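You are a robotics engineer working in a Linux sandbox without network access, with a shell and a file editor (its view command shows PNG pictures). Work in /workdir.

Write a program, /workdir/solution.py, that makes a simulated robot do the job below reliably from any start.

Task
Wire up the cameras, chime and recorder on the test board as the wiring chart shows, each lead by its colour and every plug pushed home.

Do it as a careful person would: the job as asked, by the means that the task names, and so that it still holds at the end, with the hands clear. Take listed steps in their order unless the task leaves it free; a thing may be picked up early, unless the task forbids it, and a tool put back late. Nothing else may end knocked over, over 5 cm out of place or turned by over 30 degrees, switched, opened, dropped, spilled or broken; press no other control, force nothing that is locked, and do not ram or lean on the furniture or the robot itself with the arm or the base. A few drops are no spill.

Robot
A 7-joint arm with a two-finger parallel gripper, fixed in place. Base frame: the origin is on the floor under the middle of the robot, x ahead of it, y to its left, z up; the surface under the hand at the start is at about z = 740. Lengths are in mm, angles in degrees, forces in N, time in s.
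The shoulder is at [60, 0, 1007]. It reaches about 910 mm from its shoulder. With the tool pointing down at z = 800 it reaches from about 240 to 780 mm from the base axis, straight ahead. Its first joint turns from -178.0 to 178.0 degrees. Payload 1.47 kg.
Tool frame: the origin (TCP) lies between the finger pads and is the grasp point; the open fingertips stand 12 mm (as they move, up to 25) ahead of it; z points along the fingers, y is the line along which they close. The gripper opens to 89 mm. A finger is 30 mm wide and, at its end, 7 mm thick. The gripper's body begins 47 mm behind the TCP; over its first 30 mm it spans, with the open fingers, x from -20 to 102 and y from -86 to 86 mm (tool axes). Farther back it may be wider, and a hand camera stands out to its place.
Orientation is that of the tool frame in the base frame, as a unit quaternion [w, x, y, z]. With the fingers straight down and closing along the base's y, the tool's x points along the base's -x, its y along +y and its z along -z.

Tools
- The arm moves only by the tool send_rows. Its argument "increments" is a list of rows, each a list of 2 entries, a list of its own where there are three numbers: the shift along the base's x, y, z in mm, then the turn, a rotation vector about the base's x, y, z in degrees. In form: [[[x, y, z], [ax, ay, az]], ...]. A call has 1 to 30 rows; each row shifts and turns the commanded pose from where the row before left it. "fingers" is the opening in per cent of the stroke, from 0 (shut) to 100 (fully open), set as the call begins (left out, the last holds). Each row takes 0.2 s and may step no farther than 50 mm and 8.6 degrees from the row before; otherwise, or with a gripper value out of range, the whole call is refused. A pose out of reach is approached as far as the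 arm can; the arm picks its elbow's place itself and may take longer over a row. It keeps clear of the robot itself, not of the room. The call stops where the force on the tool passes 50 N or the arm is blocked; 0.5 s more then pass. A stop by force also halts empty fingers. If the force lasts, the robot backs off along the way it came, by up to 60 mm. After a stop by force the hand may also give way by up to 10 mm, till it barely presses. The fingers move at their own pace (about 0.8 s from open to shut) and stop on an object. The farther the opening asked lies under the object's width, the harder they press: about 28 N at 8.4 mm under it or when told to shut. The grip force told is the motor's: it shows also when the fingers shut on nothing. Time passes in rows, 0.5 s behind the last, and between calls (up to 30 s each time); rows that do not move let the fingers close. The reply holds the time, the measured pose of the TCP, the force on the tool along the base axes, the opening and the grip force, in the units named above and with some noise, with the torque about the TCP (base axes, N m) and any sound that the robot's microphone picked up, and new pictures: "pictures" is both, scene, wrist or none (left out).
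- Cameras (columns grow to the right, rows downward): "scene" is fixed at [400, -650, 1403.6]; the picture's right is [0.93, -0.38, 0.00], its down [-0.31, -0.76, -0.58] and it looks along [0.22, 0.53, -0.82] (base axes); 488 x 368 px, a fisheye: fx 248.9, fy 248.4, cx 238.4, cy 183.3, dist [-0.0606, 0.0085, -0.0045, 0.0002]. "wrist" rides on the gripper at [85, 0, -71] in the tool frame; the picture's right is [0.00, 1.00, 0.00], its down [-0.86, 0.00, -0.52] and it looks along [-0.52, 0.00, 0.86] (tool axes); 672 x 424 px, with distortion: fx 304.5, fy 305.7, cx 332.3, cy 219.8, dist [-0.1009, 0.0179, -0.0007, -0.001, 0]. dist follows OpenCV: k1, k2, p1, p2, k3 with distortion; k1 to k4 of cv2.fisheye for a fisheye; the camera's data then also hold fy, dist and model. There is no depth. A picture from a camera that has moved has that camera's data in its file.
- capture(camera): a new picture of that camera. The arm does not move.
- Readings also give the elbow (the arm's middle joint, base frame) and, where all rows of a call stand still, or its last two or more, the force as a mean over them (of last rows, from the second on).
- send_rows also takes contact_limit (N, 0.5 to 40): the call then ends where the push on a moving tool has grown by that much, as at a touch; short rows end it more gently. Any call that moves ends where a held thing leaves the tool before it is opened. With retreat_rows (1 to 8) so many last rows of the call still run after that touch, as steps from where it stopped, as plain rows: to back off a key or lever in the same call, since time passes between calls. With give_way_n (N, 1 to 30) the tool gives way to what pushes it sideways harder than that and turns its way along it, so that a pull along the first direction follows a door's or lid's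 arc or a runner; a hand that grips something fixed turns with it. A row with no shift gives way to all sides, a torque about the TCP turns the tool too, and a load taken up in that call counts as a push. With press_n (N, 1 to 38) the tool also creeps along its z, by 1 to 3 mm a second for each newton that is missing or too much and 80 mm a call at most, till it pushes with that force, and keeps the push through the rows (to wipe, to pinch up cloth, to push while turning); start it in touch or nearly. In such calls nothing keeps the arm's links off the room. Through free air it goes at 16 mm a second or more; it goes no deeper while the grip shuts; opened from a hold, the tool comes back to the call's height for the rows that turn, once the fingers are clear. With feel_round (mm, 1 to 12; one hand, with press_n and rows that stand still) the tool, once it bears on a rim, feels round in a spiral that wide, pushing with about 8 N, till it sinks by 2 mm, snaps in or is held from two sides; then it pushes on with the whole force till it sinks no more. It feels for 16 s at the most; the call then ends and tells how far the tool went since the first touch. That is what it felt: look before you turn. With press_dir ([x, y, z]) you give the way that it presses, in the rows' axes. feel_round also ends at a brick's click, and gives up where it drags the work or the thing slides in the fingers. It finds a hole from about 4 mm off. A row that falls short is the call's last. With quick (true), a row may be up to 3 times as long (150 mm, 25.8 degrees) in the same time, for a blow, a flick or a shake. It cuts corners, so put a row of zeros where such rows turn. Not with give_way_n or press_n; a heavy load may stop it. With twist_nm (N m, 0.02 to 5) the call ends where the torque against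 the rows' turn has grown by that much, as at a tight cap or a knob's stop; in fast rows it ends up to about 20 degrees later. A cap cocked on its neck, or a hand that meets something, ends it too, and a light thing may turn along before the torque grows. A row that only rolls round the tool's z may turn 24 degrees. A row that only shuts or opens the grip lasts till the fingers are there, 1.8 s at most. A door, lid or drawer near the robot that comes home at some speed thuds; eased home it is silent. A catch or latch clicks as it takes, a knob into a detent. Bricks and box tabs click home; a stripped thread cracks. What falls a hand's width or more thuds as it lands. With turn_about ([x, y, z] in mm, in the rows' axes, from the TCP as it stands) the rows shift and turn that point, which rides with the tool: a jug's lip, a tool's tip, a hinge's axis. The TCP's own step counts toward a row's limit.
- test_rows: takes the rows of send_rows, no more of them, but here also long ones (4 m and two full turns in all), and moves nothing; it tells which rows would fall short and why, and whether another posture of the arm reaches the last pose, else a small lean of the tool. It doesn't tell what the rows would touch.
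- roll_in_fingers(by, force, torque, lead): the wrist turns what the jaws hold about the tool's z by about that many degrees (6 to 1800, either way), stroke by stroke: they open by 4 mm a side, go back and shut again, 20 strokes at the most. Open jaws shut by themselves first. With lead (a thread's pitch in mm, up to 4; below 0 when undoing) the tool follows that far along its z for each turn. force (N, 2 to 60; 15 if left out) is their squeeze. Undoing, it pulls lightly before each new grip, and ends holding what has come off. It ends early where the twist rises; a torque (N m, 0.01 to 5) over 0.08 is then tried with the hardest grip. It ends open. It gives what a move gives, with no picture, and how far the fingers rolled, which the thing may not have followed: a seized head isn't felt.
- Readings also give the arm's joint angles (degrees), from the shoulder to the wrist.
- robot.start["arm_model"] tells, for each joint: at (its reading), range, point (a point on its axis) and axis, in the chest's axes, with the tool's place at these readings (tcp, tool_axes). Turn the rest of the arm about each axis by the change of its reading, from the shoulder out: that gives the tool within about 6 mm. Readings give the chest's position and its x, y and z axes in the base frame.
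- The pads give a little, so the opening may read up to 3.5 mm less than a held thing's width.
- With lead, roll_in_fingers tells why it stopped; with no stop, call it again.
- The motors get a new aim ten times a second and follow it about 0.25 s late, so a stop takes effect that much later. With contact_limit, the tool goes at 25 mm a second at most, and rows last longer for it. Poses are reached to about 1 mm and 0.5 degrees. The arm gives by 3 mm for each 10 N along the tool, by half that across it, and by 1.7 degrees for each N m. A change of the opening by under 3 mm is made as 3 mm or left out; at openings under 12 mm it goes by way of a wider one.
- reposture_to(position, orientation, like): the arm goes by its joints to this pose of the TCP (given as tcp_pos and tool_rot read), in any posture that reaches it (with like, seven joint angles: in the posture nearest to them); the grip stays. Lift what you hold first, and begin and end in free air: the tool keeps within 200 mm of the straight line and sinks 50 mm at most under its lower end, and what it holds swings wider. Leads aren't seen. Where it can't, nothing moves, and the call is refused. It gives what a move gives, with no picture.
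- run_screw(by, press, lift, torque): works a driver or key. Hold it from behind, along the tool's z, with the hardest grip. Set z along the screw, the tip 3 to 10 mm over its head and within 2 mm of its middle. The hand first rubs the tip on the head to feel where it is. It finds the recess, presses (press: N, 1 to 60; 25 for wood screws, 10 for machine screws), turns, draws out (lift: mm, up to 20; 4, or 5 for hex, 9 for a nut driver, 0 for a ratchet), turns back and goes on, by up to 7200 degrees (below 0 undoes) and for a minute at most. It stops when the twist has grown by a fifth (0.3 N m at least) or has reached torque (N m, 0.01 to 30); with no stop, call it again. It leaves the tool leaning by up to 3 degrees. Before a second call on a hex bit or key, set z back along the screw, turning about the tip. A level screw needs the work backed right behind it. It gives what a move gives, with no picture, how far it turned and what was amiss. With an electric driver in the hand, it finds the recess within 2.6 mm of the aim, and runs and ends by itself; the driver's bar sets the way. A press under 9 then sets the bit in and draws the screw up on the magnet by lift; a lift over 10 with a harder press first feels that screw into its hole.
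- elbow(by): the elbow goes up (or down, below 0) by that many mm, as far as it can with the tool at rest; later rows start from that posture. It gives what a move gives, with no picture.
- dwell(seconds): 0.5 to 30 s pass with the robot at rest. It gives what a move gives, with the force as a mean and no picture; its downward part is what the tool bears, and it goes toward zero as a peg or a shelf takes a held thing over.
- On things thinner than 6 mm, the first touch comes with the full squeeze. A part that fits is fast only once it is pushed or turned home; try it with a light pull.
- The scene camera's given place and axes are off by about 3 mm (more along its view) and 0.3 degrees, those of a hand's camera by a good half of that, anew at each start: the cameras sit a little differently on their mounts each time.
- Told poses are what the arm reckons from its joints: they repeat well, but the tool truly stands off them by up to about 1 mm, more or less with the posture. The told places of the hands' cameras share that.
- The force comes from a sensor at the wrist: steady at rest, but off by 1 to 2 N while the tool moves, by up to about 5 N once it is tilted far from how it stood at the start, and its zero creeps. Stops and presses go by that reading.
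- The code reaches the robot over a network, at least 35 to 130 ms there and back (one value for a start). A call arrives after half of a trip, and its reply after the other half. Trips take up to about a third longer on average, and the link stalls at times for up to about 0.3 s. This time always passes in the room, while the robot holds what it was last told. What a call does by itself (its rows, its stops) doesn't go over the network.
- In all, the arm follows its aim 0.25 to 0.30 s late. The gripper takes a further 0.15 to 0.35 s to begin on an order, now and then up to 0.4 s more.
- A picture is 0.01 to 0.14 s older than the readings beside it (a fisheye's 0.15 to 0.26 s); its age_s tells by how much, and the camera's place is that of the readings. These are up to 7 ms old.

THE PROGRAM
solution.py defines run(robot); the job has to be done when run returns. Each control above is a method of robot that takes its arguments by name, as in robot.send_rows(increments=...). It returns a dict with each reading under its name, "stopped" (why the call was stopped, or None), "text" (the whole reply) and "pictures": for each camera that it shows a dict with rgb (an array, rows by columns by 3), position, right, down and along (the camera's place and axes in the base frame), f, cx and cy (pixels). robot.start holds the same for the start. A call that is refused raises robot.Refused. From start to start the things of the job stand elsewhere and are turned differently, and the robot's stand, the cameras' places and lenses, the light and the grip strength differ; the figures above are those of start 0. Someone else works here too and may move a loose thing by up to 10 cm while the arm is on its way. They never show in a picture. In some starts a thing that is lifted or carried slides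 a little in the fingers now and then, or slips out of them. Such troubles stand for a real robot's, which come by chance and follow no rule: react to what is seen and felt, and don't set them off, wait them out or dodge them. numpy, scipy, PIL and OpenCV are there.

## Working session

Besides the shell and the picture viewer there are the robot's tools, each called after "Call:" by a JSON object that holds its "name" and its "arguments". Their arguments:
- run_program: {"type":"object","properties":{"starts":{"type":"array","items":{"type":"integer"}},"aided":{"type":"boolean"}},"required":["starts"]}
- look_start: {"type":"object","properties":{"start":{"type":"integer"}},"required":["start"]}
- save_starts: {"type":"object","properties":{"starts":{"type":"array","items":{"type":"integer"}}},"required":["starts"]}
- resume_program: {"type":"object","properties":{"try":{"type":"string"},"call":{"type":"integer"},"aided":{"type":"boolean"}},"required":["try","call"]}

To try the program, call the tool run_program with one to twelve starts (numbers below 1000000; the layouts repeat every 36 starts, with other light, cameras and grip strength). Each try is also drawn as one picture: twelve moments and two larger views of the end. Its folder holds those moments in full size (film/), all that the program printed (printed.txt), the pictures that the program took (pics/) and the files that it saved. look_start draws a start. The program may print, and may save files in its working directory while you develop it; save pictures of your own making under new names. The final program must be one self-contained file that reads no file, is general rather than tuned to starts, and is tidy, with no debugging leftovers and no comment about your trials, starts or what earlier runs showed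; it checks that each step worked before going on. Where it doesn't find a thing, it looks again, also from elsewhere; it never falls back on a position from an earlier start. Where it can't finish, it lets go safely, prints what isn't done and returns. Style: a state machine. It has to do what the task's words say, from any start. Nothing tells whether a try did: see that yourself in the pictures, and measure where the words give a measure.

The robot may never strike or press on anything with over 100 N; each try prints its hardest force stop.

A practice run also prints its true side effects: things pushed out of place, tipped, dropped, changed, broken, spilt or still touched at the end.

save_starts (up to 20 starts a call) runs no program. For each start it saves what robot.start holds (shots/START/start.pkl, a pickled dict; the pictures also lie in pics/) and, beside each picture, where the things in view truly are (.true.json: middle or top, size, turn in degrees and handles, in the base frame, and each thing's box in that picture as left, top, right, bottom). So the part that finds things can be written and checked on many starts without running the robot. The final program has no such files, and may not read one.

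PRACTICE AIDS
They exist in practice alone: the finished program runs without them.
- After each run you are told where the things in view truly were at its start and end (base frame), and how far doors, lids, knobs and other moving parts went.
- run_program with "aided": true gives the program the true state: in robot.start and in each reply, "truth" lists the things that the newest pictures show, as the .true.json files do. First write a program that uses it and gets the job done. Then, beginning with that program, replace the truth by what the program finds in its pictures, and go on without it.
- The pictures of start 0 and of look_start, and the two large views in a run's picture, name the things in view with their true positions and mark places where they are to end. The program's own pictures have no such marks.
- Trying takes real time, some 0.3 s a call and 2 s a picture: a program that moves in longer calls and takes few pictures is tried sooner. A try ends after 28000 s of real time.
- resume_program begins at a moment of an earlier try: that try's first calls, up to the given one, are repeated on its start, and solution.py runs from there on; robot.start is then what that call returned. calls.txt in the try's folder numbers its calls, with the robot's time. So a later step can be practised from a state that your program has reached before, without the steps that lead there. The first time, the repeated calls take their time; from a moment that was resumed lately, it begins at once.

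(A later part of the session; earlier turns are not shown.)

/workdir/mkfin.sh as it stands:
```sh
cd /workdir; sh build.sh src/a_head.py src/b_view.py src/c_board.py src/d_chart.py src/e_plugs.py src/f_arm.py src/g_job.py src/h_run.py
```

```bash
cd /workdir; cat src/d_chart.py src/e_plugs.py src/f_arm.py
```

```text
# ---------------------------------------------------------------- the chart

CHART_LEAN = 16.0
CHART_MIDDLE = np.array([0.0, 152.0, 237.0])     # of its diagram, with the board against its stand
INKS = {"black": (0.15, 0.15, 0.17), "white": (0.8, 0.8, 0.8), "red": (0.78, 0.2, 0.2),
        "blue": (0.2, 0.38, 0.8), "yellow": (0.88, 0.78, 0.3)}      # as shares of the paper's colour


def read_chart(view, board):
    """The colour of the lead for each socket, or None.

    The diagram has a row of black terminals, in the order of the sockets; a line in the lead's
    colour leaves each of them downward.
    """
    down = -np.array([0.0, np.sin(np.radians(CHART_LEAN)), np.cos(np.radians(CHART_LEAN))])
    colours, _ = view.sample(board.to_base(grid(CHART_MIDDLE, RIGHT, down, 250, 70, 1.0)))
    shares = (colours + 1) / (cv2.blur(cv2.dilate(cv2.blur(colours, (5, 5)), disc(25)), (25, 25)) + 1)
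    light = shares.max(-1)
    beside, above = cv2.blur(light, (3, 9)), cv2.blur(light, (9, 3))
    around = np.min([np.roll(beside, 10, 1), np.roll(beside, -10, 1), np.roll(above, 9, 0)], axis=0)
    terminal = cv2.dilate(around - cv2.blur(light, (9, 9)), np.ones((5, 1)))[:-25]
    rows = [(row, find_peaks(line, height=0.3, distance=12)[0]) for row, line in enumerate(terminal)]
    row, columns = max(rows, key=lambda found: terminal[found].sum())
    if len(columns) != len(SOCKETS):
        return None
    lines = [shares[row + 17:row + 22, column - 1:column + 2].mean((0, 1)) for column in columns]
    wiring = [min(INKS, key=lambda colour: np.linalg.norm(line - INKS[colour])) for line in lines]
    return wiring if all(wiring.count(colour) == 2 for colour in INKS) else None


# ---------------------------------------------------------------- the leads

Plug = namedtuple("Plug", "kind middle heading score")      # middle: of its body, as (u, v)


def outline(kind, step):
    """Points about a plug's body as (along, across), how far each is of the lead's colour, and
    how much each counts: the body's top may glare, and the bare nose mirrors whatever is near."""
    plan = grid(np.zeros(2), *np.eye(2), 33, kind.width / 2 + 5, step)
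    along, across = plan[..., 0], np.abs(plan[..., 1])
    half = kind.body / 2
    body = np.maximum(np.abs(along) - half, across - kind.width / 2)
    tail = np.maximum(along, across - np.where(along > -half - kind.boot, 3.0, 2.0))
    nose = (along > half + 1) & (along < half + kind.nose + 1) & (across < kind.nose_width / 2 + 1)
    return plan, ramp(np.minimum(body, tail), 0.7, -0.7), ~nose * np.where(body < -1.5, 0.3, 1.0)


def agreement(model, weight, correlate):
    """The weighted correlation of a model with a likeness; a faint likeness scores low."""
    weight = weight / weight.sum()
    model = model - (model * weight).sum()
    spread = np.maximum(correlate(weight, 2) - correlate(weight, 1) ** 2, 0) + 0.1 ** 2
    return correlate(model * weight, 1) / np.sqrt(spread * (model ** 2 * weight).sum())


class Scan:
    """A picture laid flat on a level plane before the sockets, as likeness to each lead's colour."""

    STEP = 0.5

    def __init__(self, view, board, z):
        self.points = grid(np.array([0.0, -119.0, z]), RIGHT, INWARD, 416, 120, self.STEP)
        colours, self.seen = view.sample(board.to_base(self.points))
        if self.seen.any():
            colours[~self.seen] = np.median(colours[self.seen], axis=0)
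        wood = cv2.medianBlur(colours[::4, ::4].astype(np.uint8), 25)
        wood = cv2.resize(wood, self.seen.shape[::-1]).astype(np.float32)
        red, green, blue = np.moveaxis(np.log((colours + 10) / (wood + 10)), -1, 0)
        grey = np.minimum(ramp(blue - red, 0.05, 0.3), ramp(blue - red, 0.9, 0.65))
        dark_line = cv2.morphologyEx(np.minimum(np.maximum(red, blue), 0), cv2.MORPH_BLACKHAT, disc(17))
        self.likeness = {
            "red": ramp(red - green, 0.1, 0.6),
            "yellow": ramp(1.5 * green - 0.5 * red - blue, 0.03, 0.25),
            "blue": ramp(blue - red, 0.45, 0.9),
            "white": np.minimum(grey, ramp(red, -0.2, 0.0)),
            "black": np.maximum(np.minimum(grey, ramp(green, -0.1, -0.5)), ramp(dark_line, 0.25, 0.55)),
        }
        for likeness in self.likeness.values():
            likeness[~self.seen] = 0
            likeness[self.glare(likeness)] = 1

    def glare(self, likeness):
        """Small patches with a lead's colour all round them: plugs' tops that mirror the light."""
        _, labels, stats, _ = cv2.connectedComponentsWithStats((likeness < 0.6).astype(np.uint8), connectivity=4)
        small = stats[:, cv2.CC_STAT_AREA] * self.STEP ** 2 < USB.body * USB.width
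        return small[labels] & (labels > 0)

    def read(self, image, places):
        cells = ((places - self.points[0, 0, :2]) / self.STEP).astype(np.float32)
        return cv2.remap(image.astype(np.float32, copy=False), cells, None, cv2.INTER_LINEAR)

    def fit(self, colour, kind, middle, heading):
        """The plug of this colour and kind that best fits near a guess."""
        plan, model, weight = outline(kind, self.STEP)
        if colour not in ("black", "white"):
            weight = np.maximum(weight, 0.5)

        def score(pose):
            found = self.read(self.likeness[colour], pose[:2] + plan @ about_z(pose[2])[:2, :2].T)
            return agreement(model, weight, lambda kernel, power: (kernel * found ** power).sum())

        guess = np.append(middle, heading)
        best = minimize(lambda pose: -score(pose), guess, method="Nelder-Mead", options={
            "initial_simplex": guess + np.vstack([np.zeros(3), np.diag([2, 2, 5])]), "xatol": 0.1, "fatol": 1e-3})
        return Plug(kind, best.x[:2], nearest_turn(best.x[2], 90), -best.fun)

    def plugs(self, colour, kinds):
        """The plugs of a lead that are in view, the clearest first."""
        step, headings = 1.5, np.arange(0, 360, 10)
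        places = self.points[::3, ::3, :2]
        likeness = cv2.blur(self.likeness[colour], (3, 3))[::3, ::3]
        plan, model, weight = outline(SMALL, self.STEP)
        square = grid(np.zeros(2), *np.eye(2), 36, 36, step)
        scores = []
        for heading in headings:
            cells = ((square @ about_z(heading)[:2, :2] - plan[0, 0]) / self.STEP).astype(np.float32)
            turned = (cv2.remap(part, cells, None, cv2.INTER_LINEAR) for part in (model, weight))
            scores.append(agreement(*turned, lambda kernel, power: cv2.filter2D(
                likeness ** power, -1, kernel, borderType=cv2.BORDER_CONSTANT)))
        best, found = np.max(scores, axis=0), []
        for _ in range(4):
            _, top, _, (i, j) = cv2.minMaxLoc(best)
            if top < 0.45:
                break
            heading = headings[np.argmax([score[j, i] for score in scores])]
            best[np.linalg.norm(places - places[j, i], axis=-1) < 14] = 0
            plug = max((self.fit(colour, kind, places[j, i], heading + turn) for kind in kinds for turn in (0, 180)),
                       key=lambda fitted: fitted.score)
            if plug.score > 0.6 and all(np.linalg.norm(plug.middle - other.middle) > 10 for other in found):
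                found.append(plug)
        return sorted(found, key=lambda fitted: -fitted.score)

    def shows(self, plug):
        """Whether all of a plug is in view."""
        plan = outline(plug.kind, 3.0)[0]
        return self.read(self.seen, plug.middle + plan @ about_z(plug.heading)[:2, :2].T).mean() > 0.9

    def clutter(self):
        """Where some lead lies; thin lines and specks don't count."""
        marks = [cv2.erode((likeness > 0.8).astype(np.uint8), disc(3)) for likeness in self.likeness.values()]
        return np.max(marks, axis=0)

    def crowded(self, plug):
        """Whether a lead lies where the fingers would come down beside a plug."""
        plan = grid(np.array([plug.kind.body / 2 - 2.5 - PAD, 0.0]), *np.eye(2), PAD + 1, 22, self.STEP)
        beside = np.abs(plan[..., 1]) > plug.kind.width / 2 + 3
        clutter = self.read(self.clutter(), plug.middle + plan @ about_z(plug.heading)[:2, :2].T)
        return clutter[beside].sum() * self.STEP ** 2 > 20

    def clear_spot(self, plug):
        """A place near a plug with room round it, well away from the devices and the board's edge."""
        places = self.points[..., :2]
        along, across = np.moveaxis((places - plug.middle) @ about_z(plug.heading)[:2, :2], -1, 0)
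        own = (np.abs(along) < 45) & (np.abs(across) < plug.kind.width / 2 + 3)
        room = cv2.distanceTransform(((self.clutter() == 0) | own).astype(np.uint8), cv2.DIST_L2, 3) * self.STEP
        cost = 0.08 * np.hypot(along, across) - np.minimum(room, 28) + 10 * ~self.seen
        cost[(np.abs(places[..., 0]) > 340) | (places[..., 1] < -195) | (places[..., 1] > -75 - 45 * way(plug.heading)[1])] = np.inf
        return places[np.unravel_index(cost.argmin(), cost.shape)]


# ---------------------------------------------------------------- the arm

class Blocked(Exception):
    """A move through what should be free air was stopped."""


class Arm:
    """Moves the edge of the fingertips in the board's frame and keeps the last reply.

    Rows add to the commanded pose, and the arm settles a little off that pose each time, so
    moves start from a running estimate of the commanded pose and not from a single reading.
    """

    def __init__(self, robot):
        self.robot, self.reply = robot, robot.start
        self.board = Board([0.0, 0.0, BOARD_Z], 0.0)
        self.heard = ""
        self.aim, self.aim_turn = self.measured()
        self.readings = 1

    def measured(self):
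        w, x, y, z = self.reply["tool_rot"]
        return np.array(self.reply["tcp_pos"], float), Rotation.from_quat([x, y, z, w])

    def in_board(self, tcp, turn):
        """The fingertips' place and the angles; the joints tell the heading's whole turn."""
        axes = self.board.axes.T @ turn.as_matrix()
        heading, roll, pitch = Rotation.from_matrix(axes @ attitude(0, 0)).as_euler("ZXY", degrees=True)
        joints = self.reply["joint angles"]
        wound = joints[0] + joints[2] - joints[4] - joints[6] - self.board.yaw
        return (self.board.from_base(tcp) + FINGERTIP * axes[:, 2],
                np.array([nearest_turn(heading, wound), -pitch, roll]))

    @property
    def tip(self):
        return self.in_board(*self.measured())[0]

    @property
    def angles(self):
        return self.in_board(*self.measured())[1]

    @property
    def width(self):
        return self.reply["gripper_width"]

    @property
    def force(self):
        return self.board.axes.T @ self.reply["wrist_force"]

    def increments(self, rows):
        return [[(self.board.axes @ part).tolist() for part in row] for row in rows]

    def send(self, rows, look=False, **options):
        """Run rows of (shift, turn); tells whether they ran to their end."""
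        for key in ("press_dir", "turn_about"):
            if key in options:
                options[key] = (self.board.axes @ options[key]).tolist()
        if look:
            options["pictures"] = "wrist"
        increments = self.increments(rows)
        self.reply = self.robot.send_rows(increments=increments, **options)
        self.heard += self.reply["text"].partition("heard")[2].split("\n")[0]
        for shift, turn in increments:
            self.aim = self.aim + shift
            self.aim_turn = Rotation.from_rotvec(turn, degrees=True) * self.aim_turn
        tcp, turn = self.measured()
        astray = self.reply["stopped"] or "press_n" in options or np.linalg.norm(tcp - self.aim) > 4.0
        self.readings = 1 if astray else min(self.readings + 1, 8)
        self.aim = self.aim + (tcp - self.aim) / self.readings
        self.aim_turn = Rotation.from_rotvec((turn * self.aim_turn.inv()).as_rotvec() / self.readings) * self.aim_turn
        return not self.reply["stopped"]

    def path(self, stops, step):
        """Rows that lead through the stops, each a place of the fingertips and its angles."""
        tip, angles = self.in_board(self.aim, self.aim_turn)
        rows, axes = [], attitude(*angles)
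        tcp = tip - FINGERTIP * axes[:, 2]
        for goal, goal_angles in stops:
            shift = np.asarray(goal, float) - tip
            turn = np.append(goal_angles, 0.0)[:3] - angles
            count = 1 + int(max(np.linalg.norm(shift) / step, np.linalg.norm(turn) / 7.5))
            for _ in range(count):
                tip, angles = tip + shift / count, angles + turn / count
                new_axes = attitude(*angles)
                new_tcp = tip - FINGERTIP * new_axes[:, 2]
                rows.append((new_tcp - tcp, Rotation.from_matrix(new_axes @ axes.T).as_rotvec(degrees=True)))
                tcp, axes = new_tcp, new_axes
        return rows

    def move(self, *stops, step=40.0, look=False, **options):
        """Go through the stops in free air; with look, take a picture at the last."""
        rows = self.path(stops, step) + [STILL] * look
        for first in range(0, len(rows), 30):
            if not self.send(rows[first:first + 30], look=look and first + 30 >= len(rows), **options):
                raise Blocked(self.reply["stopped"])
        return self.view() if look else None

    def slide(self, shift, step, **options):
        """A straight move without a turn; tells whether it ran to its end."""
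        count = int(np.ceil(np.linalg.norm(shift) / step))
        return self.send([(np.asarray(shift, float) / count, np.zeros(3))] * count, **options)

    def press(self, force, ahead, rows, **options):
        """Press toward the devices; the rows move the point that lies so far ahead of the fingertips."""
        point = FINGERTIP * attitude(*self.angles)[:, 2] + ahead * INWARD
        self.send(rows, press_n=force, press_dir=INWARD, turn_about=point, **options)

    def fingers(self, opening):
        self.send([STILL] * 2, fingers=opening)

    def reaches(self, *stops):
        rows = self.increments(self.path(stops, 1e3)[:30])
        return "would fall short" not in self.robot.test_rows(increments=rows)["text"]

    def view(self):
        """The picture of the last reply, or a new one."""
        pictures = self.reply.get("pictures") or {}
        if "wrist" not in pictures:
            pictures = self.robot.capture(camera="wrist")["pictures"]
        view = View(pictures["wrist"])
        view.correct(self.board.mount)
        return view


def under_camera(spot, heading, tilt, height):
    """The stop that has the fingertips at this height and the camera right over the spot."""
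    tip = np.append(np.asarray(spot)[:2] - (attitude(heading, tilt) @ CAMERA)[:2], height)
    return tip, (heading, tilt)
```

```bash
cd /workdir; cat src/g_job.py src/h_run.py
```

```text
# ---------------------------------------------------------------- the job

class State(Enum):
    FIND_BOARD = auto()
    BRACE = auto()
    READ_CHART = auto()
    SURVEY = auto()
    SEARCH = auto()
    HOVER = auto()
    GRASP = auto()
    NUDGE = auto()
    INSERT = auto()
    CHECK = auto()
    RESEAT = auto()
    LAY_DOWN = auto()
    RESIGHT = auto()
    RECOVER = auto()
    INSPECT = auto()
    FINISH = auto()
    DONE = auto()


MOST_VISITS = {State.FIND_BOARD: 8, State.HOVER: 80, State.INSPECT: 5, State.RECOVER: 15}
MOST_GRASPS = 8                          # for one socket
PUSHES = (10, 16, 20, 23, 26)            # N, one after the other till the plug snaps home
GIVE = 0.3                               # mm that the hand gives way for each N from the side
CABLE = 4.6                              # fingertips this high pass over a cable on the board
RESCUE_TILT = 22.0                       # keeps the camera off the devices when a plug lies close before them
HOME_GAP = 1.8                           # a plug that stands out farther than this is not home

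Hold = namedtuple("Hold", "tilt behind above")      # the fingertips, from the front and underside of a plug's body


def hold_at(tilt):
    """The pads end just short of the body's front, and their rear corners touch the board."""
    return Hold(tilt, 2.5 + PAD * np.cos(np.radians(tilt)), PAD * np.sin(np.radians(tilt)))


class Job:
    """Each state is the method of its name, which returns the next state."""

    def __init__(self, robot):
        self.robot, self.arm = robot, Arm(robot)
        self.board = self.arm.board
        self.surveyed = False                # the sockets' places are known
        self.confirmed = False               # and were looked at after the last grasp
        self.wiring = None                   # the lead's colour for each socket
        self.wired = set()                   # sockets whose plug is home
        self.loose = {colour: [] for colour in INKS}     # plugs last seen lying on the board
        self.grasps, self.reseats = Counter(), Counter()     # by socket
        self.sweeps, self.hovers = Counter(), Counter()      # by colour, since its last grasp
        self.colour = self.plug = self.scan = None       # the lead in work, its plug, the look at that
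        self.socket = self.hold = self.gap = None
        self.gripping = False

    def run(self):
        state, visits = State.FIND_BOARD, Counter()
        while state is not State.DONE:
            visits[state] += 1
            if visits[state] > MOST_VISITS.get(state, np.inf):
                state = State.FINISH
            try:
                state = getattr(self, state.name.lower())()
            except (Blocked, self.robot.Refused) as trouble:
                print(f"Stopped in {state.name}: {trouble}")
                state = State.DONE if state is State.FINISH else State.RECOVER
        if self.empty():
            print("Not done: no plug is home in", ", ".join(SOCKETS[index].name for index in self.empty()))
        else:
            print("All ten plugs are home.")

    def empty(self):
        return [index for index in range(len(SOCKETS)) if index not in self.wired]

    def wanted(self, colour):
        """The sockets that still wait for a plug of this lead."""
        return [index for index in self.empty() if self.wiring[index] == colour and self.grasps[index] < MOST_GRASPS]

    def holding(self):
        return self.gripping and abs(self.arm.width - SOCKETS[self.socket].kind.width) < 1.6

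    def let_go(self):
        self.gripping = False
        self.arm.fingers(OPEN)

    # ------------------------------------------------------------ the board and the chart

    def look_over(self):
        """Look at the board from above its middle and take its pose from that."""
        found = find_board(self.arm.move(under_camera([0, -70], 90, 31, 350), look=True))
        if found:
            self.board.place(*found)
        return bool(found)

    def find_board(self):
        """Look down from high up, at the likeliest bearing and then to both sides of it."""
        arm, board = self.arm, self.board
        self.surveyed = False
        bearing = azimuth(board.origin if board.origin[:2].any() else guess_board(arm.view())[1])
        for turn in (0, 35, -35, 70, -70, 15, -15):
            place = board.from_base(470 * way(bearing + turn) + (BOARD_Z + 380) * UP)
            found = find_board(arm.move((place, (bearing + turn - board.yaw, 36)), look=True, fingers=0))
            if found:
                board.place(*found)
                if self.look_over():
                    return State.BRACE
        return State.FINISH

    def brace(self):
        """The board lies loose and would slide under a plug's push: ease it back till it bears
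        on the chart's stand, at its middle and toward both ends."""
        arm, board, angles = self.arm, self.board, (90, TILT)
        for push, near in enumerate((-30, 230, -200)):
            u = min((SOCKETS[index].u for index in self.empty()), key=lambda place: abs(place - near))
            arm.move(([u, -45, 70], angles), ([u, -35, 20], angles), step=25, fingers=0)
            arm.slide(120 * INWARD, 4.01, contact_limit=22)
            arm.press(30, PAD, [STILL] * 8)
            face = arm.tip[1] + PAD
            arm.move((arm.tip - 30 * INWARD, angles), (arm.tip + [0, -45, 55], angles))
            if push == 0:
                board.origin = board.to_base(face * INWARD)
        return State.READ_CHART if self.look_over() else State.FIND_BOARD

    def read_chart(self):
        for stop in (([30, -130, 260], (180, 28, -38)), ([60, -150, 250], (180, 28, -38)),
                     ([10, -170, 280], (180, 31, -40))):
            if self.wiring is None:
                self.wiring = read_chart(self.arm.move(stop, look=True, fingers=0), self.board)
        return State.SURVEY if self.wiring else State.FINISH

    def feel_floor(self, u):
        """Touch the board's top close before the devices, while no lead hangs there yet."""
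        arm, angles = self.arm, (90, TILT)
        if not self.grasps:
            arm.move(([u, -45, 70], angles), ([u, -45, 14], angles), step=25, fingers=OPEN)
            if not arm.slide(-22 * UP, 2, contact_limit=3):
                self.board.felt.append(self.board.origin[2] + arm.tip[2] - hold_at(TILT).above)
            arm.move(([u, -60, 70], angles))

    def survey(self):
        """Sight the sockets' holes from both sides, which also tells how the camera sits."""
        views = []
        self.arm.move(([-205, -120, 150], (90, TILT)))
        for heading, stands in ((0, (-205, 35, 245)), (180, (235, 20, -225))):
            self.feel_floor(stands[0])
            views += [self.arm.move(([u, -120, 70], (heading, TILT)), look=True, fingers=OPEN) for u in stands]
        self.surveyed = self.confirmed = self.board.adjust(views, self.empty())
        self.loose = {colour: [] for colour in INKS}
        return State.SEARCH if self.surveyed else State.FIND_BOARD

    def resight(self):
        """After a mishap, make sure that the sockets are still where they were."""
        u = min((SOCKETS[index].u for index in self.empty()), key=lambda place: abs(place - self.arm.tip[0]))
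        misses = []
        for shift, heading in ((60, 180), (-60, 0)):
            view = self.arm.move(([u + shift, -120, 70], (heading, TILT)), look=True, fingers=OPEN)
            misses += [miss for miss in self.board.misses(view, self.empty()) if miss < np.inf]
        self.confirmed = bool(misses) and np.median(misses) < 2.0
        return State.SEARCH if self.confirmed else State.FIND_BOARD

    # ------------------------------------------------------------ finding a plug

    def note_plugs(self, view, colours):
        """Bring the list of loose plugs up to date with a picture."""
        scan, camera = Scan(view, self.board, 5.0), self.board.from_base(view.place)
        seats = [self.board.socket(index) - 13 * INWARD for index in self.wired]
        taken = [(camera + (seat - camera) * (camera[2] - 5.0) / (camera[2] - seat[2]))[:2] for seat in seats]
        for colour in colours:
            kinds = {socket.kind for socket, its in zip(SOCKETS, self.wiring) if its == colour}
            found = [plug for plug in scan.plugs(colour, kinds)
                     if plug.score > 0.7 and scan.shows(plug) and all(np.linalg.norm(plug.middle - place) > 18 for place in taken)]
            self.loose[colour] = found + [plug for plug in self.loose[colour] if not scan.shows(plug)]
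        return scan

    def sweep(self, colours):
        """Look along the whole board for the plugs of these leads, from other places each time."""
        stops = [(-330, 180), (-200, 180), (-70, 180), (100, 0), (230, 0), (345, 0)]
        shift = 35 * self.sweeps[self.colour]
        for u, heading in stops if self.arm.tip[0] < 0 else stops[::-1]:
            spot = [u - np.sign(u) * shift, -125]
            self.note_plugs(self.arm.move(under_camera(spot, heading, TILT, 170 - shift), look=True), colours)

    def choose(self, colours):
        """The plug to take next.  A lead is finished before another is begun, the power leads come
        first, and plugs near the devices go before those that their cables would come to lie on."""
        plugs = [(colour, plug) for colour in colours for plug in self.loose[colour]]
        return max(plugs, key=lambda pair: (pair[0] == self.colour, pair[1].score > 0.78,
                                            pair[1].kind is not NETWORK, pair[1].middle[1]))

    def search(self):
        colours = [colour for colour in INKS if self.wanted(colour) and (self.loose[colour] or self.sweeps[colour] < 3)]
        if not colours:
            return State.INSPECT
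        unseen = [colour for colour in colours if not self.loose[colour]]
        if unseen:
            self.sweep(colours)
            self.sweeps.update(unseen)
            return State.SEARCH
        self.colour, self.plug = self.choose(colours)
        return State.HOVER

    def socket_for(self, plug):
        return next((index for index in self.wanted(self.colour) if SOCKETS[index].kind is plug.kind), None)

    def hover(self):
        """Look at the plug from right above it; the holes in the picture show if the board stayed."""
        guess = self.plug
        tip, angles = under_camera(guess.middle, np.clip(guess.heading, 0, 180), TILT, 60)
        tip[1] = min(tip[1], -55)
        view = self.arm.move((tip, angles), look=True, fingers=OPEN)
        if not self.confirmed and min(self.board.misses(view, self.empty()), default=0) > 3.0:
            return State.RESIGHT
        self.loose[self.colour] = [plug for plug in self.loose[self.colour] if plug is not guess]
        self.scan = self.note_plugs(view, [self.colour])
        self.hovers[self.colour] += 1
        clear_enough = 0.78 - 0.03 * self.hovers[self.colour]
        for plug in list(self.loose[self.colour]):
            if np.linalg.norm(plug.middle - guess.middle) < 14:
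                self.loose[self.colour] = [other for other in self.loose[self.colour] if other is not plug]
                socket = self.socket_for(plug)
                if socket is not None and plug.score > (0.8 if plug.middle[1] > -35 else clear_enough):
                    self.plug, self.socket = plug, socket
                    return State.GRASP
        return State.SEARCH

    # ------------------------------------------------------------ taking a plug

    def seat(self, hold):
        """Where the fingertips are when the plug that they hold is home."""
        u, v, _ = self.board.socket(self.socket)
        height = self.board.floor() + SOCKET_Z - SOCKETS[self.socket].kind.height / 2
        return np.array([u, v - hold.behind, height + hold.above])

    def best_hold(self):
        """The most upright hold, which has the most of the pads on the plug, that reaches the socket."""
        for tilt in range(SOCKETS[self.socket].tilt, 23):
            if self.arm.reaches((self.seat(hold_at(tilt)) + 10 * INWARD, (90, tilt))):
                break
        return hold_at(tilt)

    def rise(self):
        self.arm.move((np.append(self.arm.tip[:2], 60), self.arm.angles), step=25)

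    def grasp(self):
        """Set the fingers down on the board beside the plug, so that its height in them is known.
        Where a cable lies there they stay above it, and a plug held too weakly is only moved."""
        arm, board, plug = self.arm, self.board, self.plug
        self.grasps[self.socket] += 1
        self.sweeps[self.colour] = self.hovers[self.colour] = 0
        self.confirmed = False
        ahead = way(plug.heading)
        cramped = plug.middle[1] + 105 * ahead[1] + 45 * abs(ahead[0]) > 0
        crowded = not cramped and self.scan.crowded(plug)
        hold = hold_at(RESCUE_TILT) if cramped else self.best_hold()
        weak_when_high = plug.kind in (SMALL, ROUND) or hold.tilt > TILT
        if crowded and weak_when_high:
            hold = hold_at(3)
        angles = (plug.heading, hold.tilt)
        tip = np.append(plug.middle, board.floor() + hold.above) + (plug.kind.body / 2 - hold.behind) * ahead
        arm.move((np.append(tip[:2], 60), angles))
        arm.move((tip + 15 * UP, angles), step=5, contact_limit=6)
        touched = not arm.slide((CABLE - 15 if crowded else -27) * UP, 2, contact_limit=3)
        high = arm.tip[2] - tip[2]
        if high > CABLE + 2:
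            self.rise()
            return State.NUDGE
        if touched and abs(high) < 1.9:
            board.felt.append(board.origin[2] + arm.tip[2] - hold.above)
        elif high > 0:
            if touched:
                arm.slide(1.0 * UP, 1)
            hold = hold._replace(above=arm.tip[2] - board.floor())
        self.hold, self.gripping = hold, True
        arm.fingers(0)
        if self.holding():
            arm.move((arm.tip + 45 * UP, angles), step=15)
        if not self.holding():
            return State.RECOVER
        return State.LAY_DOWN if cramped or high > 1.9 and weak_when_high else State.INSERT

    def nudge(self):
        """Push a plug back by its nose, out from beside whatever keeps the fingers off the board."""
        arm, plug = self.arm, self.plug
        ahead, angles = way(plug.heading), (plug.heading, 3)
        front = np.append(plug.middle, self.board.floor() + 6) + (plug.kind.body / 2 + plug.kind.nose + PAD + 6) * ahead
        if front[1] + 105 * ahead[1] + 45 * abs(ahead[0]) < 0:
            arm.move((np.append(front[:2], 60), angles), (front + 15 * UP, angles), step=25, fingers=0)
            if arm.slide(-15 * UP, 2, contact_limit=3):
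                arm.slide(-45 * ahead, 4, contact_limit=5)
            self.rise()
        self.loose[self.colour].append(plug)
        return State.SEARCH

    def lay_down(self):
        """Put the held plug on a clear patch of the board, to take it anew."""
        arm, plug = self.arm, self.plug
        spot, angles = self.scan.clear_spot(plug), (plug.heading, self.hold.tilt)
        tip = np.append(spot, 45) + (plug.kind.body / 2 - self.hold.behind) * way(plug.heading)
        arm.move((tip, angles), (tip - 20 * UP, angles), step=20)
        arm.slide(-30 * UP, 2, contact_limit=3)
        self.let_go()
        self.rise()
        self.loose[self.colour].append(plug._replace(middle=spot))
        return State.RESIGHT

    # ------------------------------------------------------------ plugging in

    def push(self, feel):
        """Press the plug into its socket, harder step by step, and each time give way to what
        pushed it aside or tipped it.  Tells whether it snapped home."""
        arm, nose = self.arm, SOCKETS[self.socket].kind.nose
        ahead, rim, unloaded = self.hold.behind + nose, self.seat(self.hold)[1] - nose, arm.force

        def press(force):
            shift = np.clip(GIVE * (arm.force - unloaded) * [1, 0, 1], -2.5, 2.5)
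            turn = (self.hold.tilt - arm.angles[1]) * RIGHT
            arm.press(force, ahead, [(shift / 2, turn / 2)] * 2 + [STILL] * 3)

        arm.heard = ""
        if feel:
            arm.press(20, ahead, [STILL] * 3, feel_round=4)
        for force in PUSHES:
            missed = force > PUSHES[1] and arm.tip[1] < rim + 1.0
            if "snap" in arm.heard or missed or not self.holding():
                break
            press(force)
        press(1)
        press(1)
        return "snap" in arm.heard

    def insert(self):
        """Aim the plug at its socket; if it doesn't go home, draw back and feel for the hole."""
        arm, seat, angles = self.arm, self.seat(self.hold), (90, self.hold.tilt)
        before = seat - (SOCKETS[self.socket].kind.nose + 3) * INWARD
        arm.move(([seat[0], -100, seat[2] + 10], angles), step=25)
        for feel in (False, True):
            arm.move((before - 9 * INWARD, angles), (before, angles), step=5, contact_limit=8)
            if self.push(feel):
                self.let_go()
                return State.CHECK
            arm.slide((before[1] - 12 - arm.tip[1]) * INWARD, 5)
            if not self.holding():
                break
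        return State.RECOVER

    def standing_out(self, view, index):
        """How far the plug in a socket stands out from home, or None if none is seen in it."""
        kind = SOCKETS[index].kind
        home = self.board.socket(index)[:2] - [0, kind.body / 2]
        plug = Scan(view, self.board, SOCKET_Z).fit(self.wiring[index], kind, home, 90)
        aside, gap = home - plug.middle
        return gap if plug.score > 0.62 and abs(aside) < 4 and abs(plug.heading - 90) < 8 and gap < kind.nose else None

    def check(self):
        """With the hand off the plug, see from above that it sits against the device."""
        arm, u = self.arm, SOCKETS[self.socket].u
        if arm.tip[2] < 55:
            arm.move((arm.tip + [0, -5, 40], arm.angles))
        for shift in (0, -15, 15):
            self.gap = self.standing_out(arm.move(under_camera([u + shift, -22], 90, TILT, 75), look=True), self.socket)
            if self.gap is not None:
                break
        if self.gap is not None and self.gap < HOME_GAP:
            self.wired.add(self.socket)
            return State.SEARCH
        self.wired.discard(self.socket)
        return State.RESEAT if self.gap is not None and self.reseats[self.socket] < 2 else State.RESIGHT

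    def reseat(self):
        """Take hold of a plug that stands out of its socket and push it in."""
        arm = self.arm
        self.reseats[self.socket] += 1
        self.hold = self.best_hold()
        tip, angles = self.seat(self.hold) - self.gap * INWARD, (90, self.hold.tilt)
        arm.move((tip + 35 * UP, angles), fingers=OPEN)
        arm.move((tip, angles), step=5, contact_limit=4)
        arm.fingers(0)
        self.gripping = True
        self.push(feel=False)
        self.let_go()
        return State.CHECK

    def recover(self):
        """Draw back from whatever stopped the hand."""
        arm = self.arm
        if not self.holding():
            self.let_go()
        if arm.tip[1] > -50 and 15 < arm.tip[2] < 130:
            arm.slide(-25 * INWARD, 8)
        if arm.tip[2] < 60:
            arm.slide((61 - arm.tip[2]) * UP, 10)
        if self.holding():
            return State.LAY_DOWN
        return State.RESIGHT if self.surveyed and self.empty() else State.FIND_BOARD if self.empty() else State.INSPECT

    # ------------------------------------------------------------ the end

    def inspect(self):
        """Look along the sockets once more: later work may have tugged at a lead."""
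        stands = np.array([278, 120, -50, -255])
        for stand in stands:
            view = self.arm.move(under_camera([stand, -22], 90, TILT, 75), look=True)
            for index in sorted(self.wired):
                if stands[np.abs(stands - SOCKETS[index].u).argmin()] == stand:
                    gap = self.standing_out(view, index)
                    if gap is None or gap > HOME_GAP:
                        self.socket = index
                        return State.CHECK
        return State.FINISH

    def finish(self):
        """Leave nothing in the fingers and take the hand well clear."""
        if self.holding():
            self.lay_down()
        self.let_go()
        tip = self.arm.tip
        if tip[2] < 250:
            self.arm.move((np.append(tip[:2], max(tip[2], 90)), self.arm.angles), ([0, -140, 260], (90, TILT)))
        return State.DONE


def run(robot):
    Job(robot).run()
```

```bash
cd /workdir; cat src/dev.py; echo ------; cat tmp/variants023.py; echo -----; cat tmp/variants022.py; cat st.sh lg.sh
```

```text
# ======== DEV ========
import pickle, sys
np.set_printoptions(precision=2, suppress=True, linewidth=200)
_out = open('dev.txt', 'w', buffering=1); _print = print
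def print(*a, **k): _print(*a, **k, file=_out)
class Spy:
    def __init__(s, robot):
        s.rb, s.start, s.Refused, s.log, s.n, s.job = robot, robot.start, robot.Refused, [], 0, None
        s.note('start', robot.start, {})
    def note(s, name, r, kw):
        f = sys._getframe(2); tag = []
        while f and f.f_code.co_name != 'run':
            if f.f_code.co_name not in ('send', 'move', 'slide', 'call', 'fingers', 'view'): tag.append(f'{f.f_code.co_name}:{f.f_lineno}')
            f = f.f_back
        e = {k: v for k, v in r.items() if k not in ('pictures', 'arm_model')}
        e.update(n=s.n, call=name, tag=tag, kw={k: v for k, v in kw.items() if k != 'increments'}, pic=list((r.get('pictures') or {})))
        if s.job is not None and getattr(s.job, 'arm', None):
            b = s.job.arm.board; e['board'] = (b.origin.copy(), b.yaw, b.mount.copy(), b.offsets.copy())
            e['lead'] = (s.job.colour, s.job.socket)
            if 'tcp_pos' in r:
                w, x, y, z = r['tool_rot']; R = b.axes.T @ Rotation.from_quat([x, y, z, w]).as_matrix()
                h, ro, p = Rotation.from_matrix(R @ np.diag([1., -1, -1])).as_euler('ZXY', degrees=True)
                extra = [l.replace('the force on the tool changed by as much as was asked','LIM').replace('stopped in ','')[:110] for l in r['text'].split('\n') if l and not l.startswith(('time', 'tcp_pos', 'tool_rot', 'wrist_', 'gripper_w', 'grip_f', 'joint', 'elbow', 'chest', 'mean', 'pictur'))]
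                print(f"#{s.n} t{r['time']:.0f} {tag[0] if tag else ''} F{np.round(b.from_base(r['tcp_pos']) + 25 * R[:, 2], 1).tolist()} A{np.round([h % 360, -p, ro], 1).tolist()} w{r['gripper_width']} f{np.round(b.axes.T @ r['wrist_force']).astype(int).tolist()} j{np.round(r['joint angles'][3:]).astype(int).tolist()}{' PIC' if e['pic'] else ''}", *extra)
        s.log.append(e); s.n += 1
        if e['pic']: s.dump()
    def dump(s): pickle.dump(s.log, open('log.pkl', 'wb'))
    def __getattr__(s, name):
        def call(**kw):
            r = getattr(s.rb, name)(**kw); s.note(name, r, kw); return r
        return call
import os, time, traceback
START = int(os.getcwd().split('start')[-1].split('/')[0].split('_')[0]) if 'start' in os.getcwd() else 0
class DevJob(Job):
    pass
try: exec(open('/workdir/src/variants.py').read())
except FileNotFoundError: pass
def _wrap(name):
    inner = getattr(DevJob, name)
    def f(self):
        t = time.process_time(); nxt = inner(self)
        print(f"== {name} -> {nxt.name} {self.colour} s{self.socket} gap={None if self.gap is None else round(self.gap,1)} plug={self.plug and (self.plug.kind.name, self.plug.middle.round(1).tolist(), round(self.plug.heading,1), round(self.plug.score,2))} tilt={self.hold and self.hold.tilt} cpu{time.process_time()-t:.1f}")
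        self.trace.append(name)
        return nxt
    setattr(DevJob, name, f)
for _s in State:
    if _s is not State.DONE: _wrap(_s.name.lower())
def run(robot):
    spy = Spy(robot); job = DevJob(spy); spy.job = job; job.trace = []
    try: job.run()
    except Exception: print(traceback.format_exc()); _print(traceback.format_exc()[-300:])
    finally:
        spy.dump(); c = Counter(job.trace)
        _print('wired', len(job.wired), {k: c[k] for k in ('find_board', 'hover', 'grasp', 'lay_down', 'reseat', 'resight', 'recover')})
------
STARTS = [290, 292, 304, 320, 300, 301, 302, 303, 305, 306, 307, 308]
IDX = STARTS.index(START); STRAT = IDX % 4
print('VARIANT', IDX, 'strat', STRAT); _print('strat', STRAT)
class DevJob(Job):
    faulted = set()
    def once(self, key):
        new = key not in self.faulted; self.faulted.add(key)
        return new
    def best_hold(self):
        self.nominal = Job.best_hold(self)
        self.pitch = 0
        if self.once(('pitch', self.socket)):
            self.pitch = [8, -8, 5, -5, -11, 11][(self.socket + IDX // 4 * 2 + IDX) % 6]
        print('PITCH', self.socket, self.pitch)
        return hold_at(self.nominal.tilt - self.pitch) if self.pitch < 0 else hold_at(max(self.nominal.tilt - self.pitch, 3))
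    def insert(self):
        if self.pitch:
            k = SOCKETS[self.socket].kind; h = self.hold
            lever = h.behind + k.nose
            self.hold = Hold(h.tilt + self.pitch, h.behind, h.above - lever * np.sin(np.radians(self.pitch)))
        return Job.insert(self)
    def push(self, feel):
        arm, nose = self.arm, SOCKETS[self.socket].kind.nose
        ahead, rim, unloaded = self.hold.behind + nose, self.seat(self.hold)[1] - nose, arm.force
        steps = []
        def press(force, rock=0, gain=GIVE, yaw=0):
            shift = np.clip(gain * (arm.force - unloaded) * [1, 0, 1], -2.5, 2.5)
            turn = (self.hold.tilt + rock - arm.angles[1]) * RIGHT + yaw * UP
            n = 3 if rock else 2
            arm.press(force, ahead, [(shift / n, turn / n)] * n + [STILL] * 3)
            steps.append((force, rock, round(arm.tip[1] - rim - nose, 1)))
        arm.heard = ""
        snapped = lambda: "snap" in arm.heard
        arm.send([STILL], look=True)
        if feel:
            arm.press(20, ahead, [STILL] * 3, feel_round=4)
        missed = False
        for force in (10, 16, 20, 23):
            missed = force > 16 and arm.tip[1] < rim + 1.0
            if snapped() or missed or not self.holding(): break
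            press(force, gain=0.55 if STRAT == 3 else GIVE)
        rock = 0
        if not snapped() and not missed:
            self.robot.capture(camera='wrist')
            if STRAT in (0, 3):
                for rock in (4, -4, 8, -8, 12, -12):
                    press(23, rock)
                    if snapped() or not self.holding(): break
            elif STRAT == 1:
                for force in (26, 30, 34, 37):
                    press(force)
                    if snapped() or not self.holding(): break
            elif arm.tip[1] > rim + 3.5:
                press(1); press(1)
                arm.fingers(int((SOCKETS[self.socket].kind.width + 7) / 0.89))
                self.hold = self.nominal
                tip = self.seat(self.hold); tip[1] = arm.tip[1]
                arm.move((tip, (90, self.hold.tilt)))
                arm.fingers(0); steps.append('regrip')
                arm.send([STILL], look=True)
                for force in (12, 18, 22, 26):
                    press(force)
                    if snapped() or not self.holding(): break
        print('RESULT', STRAT, 's', self.socket, 'pitch', self.pitch, 'tilt', self.hold.tilt, 'feel', feel, 'snap' if snapped() else 'missed' if missed else 'JAM', [tuple(float(v) for v in x) if x != 'regrip' else x for x in steps])
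        press(1, rock); press(1, rock)
        return snapped()
-----
STARTS = [0, 2, 4, 22, 3, 10, 16, 32, 35, 25, 24, 17]
IDX = STARTS.index(START)
DROPS = {0: (0.5, {3, 0, 4, 5, 2}), 1: (0.5, {1, 6, 9, 7, 8}), 2: (0.0, set(range(10))), 3: (1.0, {3, 5, 6, 9}),
         4: (1.0, {0, 4, 2, 7, 8}), 5: (2.0, {3, 5, 9, 1}), 6: (2.0, {0, 4, 6, 8, 7})}
print('VARIANT', IDX); _print('variant', IDX)
class DevJob(Job):
    faulted = set()
    def once(self, key):
        new = key not in self.faulted; self.faulted.add(key)
        if new: print('FAULT', key)
        return new
    def insert(self):
        arm, s = self.arm, self.socket
        if IDX in DROPS and s in DROPS[IDX][1] and self.once(('drop', s)):
            f = DROPS[IDX][0]; seat = self.seat(self.hold); angles = np.array([90, self.hold.tilt])
            way_point = np.array([seat[0], -100, seat[2] + 10]); g = min(f, 1)
            if f: arm.move((arm.tip + g * (way_point - arm.tip), arm.angles[:2] + g * (angles - arm.angles[:2])), step=25)
            if f > 1: arm.move((seat - (SOCKETS[s].kind.nose + 6) * INWARD, angles), step=10)
            arm.send([STILL] * 4, fingers=OPEN, look=True)
            raise Blocked('injected drop')
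        if IDX == 7 and s in (3, 0, 6, 4, 5, 9) and self.once(('height', s)):
            self.hold = self.hold._replace(above=self.hold.above + {3: 3, 0: 3, 6: 6, 4: -3, 5: -6, 9: -3}[s])
        if IDX == 7 and s in (2, 7) and self.once(('along', s)):
            self.hold = self.hold._replace(behind=self.hold.behind + {2: -6, 7: 6}[s])
        if IDX == 8 and len(self.wired) == 7 and self.once('board2'):
            self.board.origin = self.board.to_base([-30, 10, 0])
        return Job.insert(self)
    def search(self):
        if IDX == 8 and len(self.wired) == 4 and self.once('board1'):
            self.board.origin = self.board.to_base([40, 25, 0])
        return Job.search(self)
    def push(self, feel):
        if IDX == 9 and self.socket in (3, 0, 5, 6, 9) and self.once(('short', self.socket)):
            self.arm.slide(8 * INWARD if SOCKETS[self.socket].kind is not SMALL else 6.5 * INWARD, 1, contact_limit=10)
            return True
        return Job.push(self, feel)
    def choose(self, colours):
        if IDX != 10: return Job.choose(self, colours)
        plugs = [(colour, plug) for colour in colours for plug in self.loose[colour]]
        return max(plugs, key=lambda pair: (pair[0] == self.colour, pair[1].score > 0.78, pair[1].kind is not NETWORK, -pair[1].middle[1]))
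    def grasp(self):
        if IDX == 11 and self.socket in (3, 5, 6, 7) and self.once(('nudge', self.socket)):
            return State.NUDGE
        if IDX == 11 and self.socket in (0, 4, 9, 2) and self.once(('crowded', self.socket)):
            self.scan.crowded = lambda plug: True
        return Job.grasp(self)
# st.sh RUN [from to]: state lines with the last call number
awk -v a=${2:-0} -v b=${3:-9999} '/^#/{n=substr($1,2)+0} /^(==|FAULT|Stopped)/&&n>=a&&n<=b{print n, $0}' /workdir/runs/$1/dev.txt | grep -v 'search -> HOVER' | sed -E "s/np.float64//g; s/ cpu.*//; s/gap=[^ ]* plug=//; s/== //; s/[()']//g; s/ tilt=/ t/" | cut -c1-110
# lg.sh run from to : log lines between two call numbers
awk -v a=$2 -v b=$3 '/^#/{n=substr($1,2)+0} n>=a&&n<=b' /workdir/runs/$1/dev.txt | sed -E 's/np.float64//g; s/; the commanded.*//; s/ j\[[^]]*\]//; s/ cpu.*//; s/the tool went since the first touch:/went/; s/it sank and.*/sank/; s/ +/ /g' | cut -c1-150
```

```bash
cd /workdir; rm -f src/variants.py; sh mkfin.sh; tail -5 solution.py; python -c "import solution"
```

```text
        return State.DONE


def run(robot):
    Job(robot).run()
```

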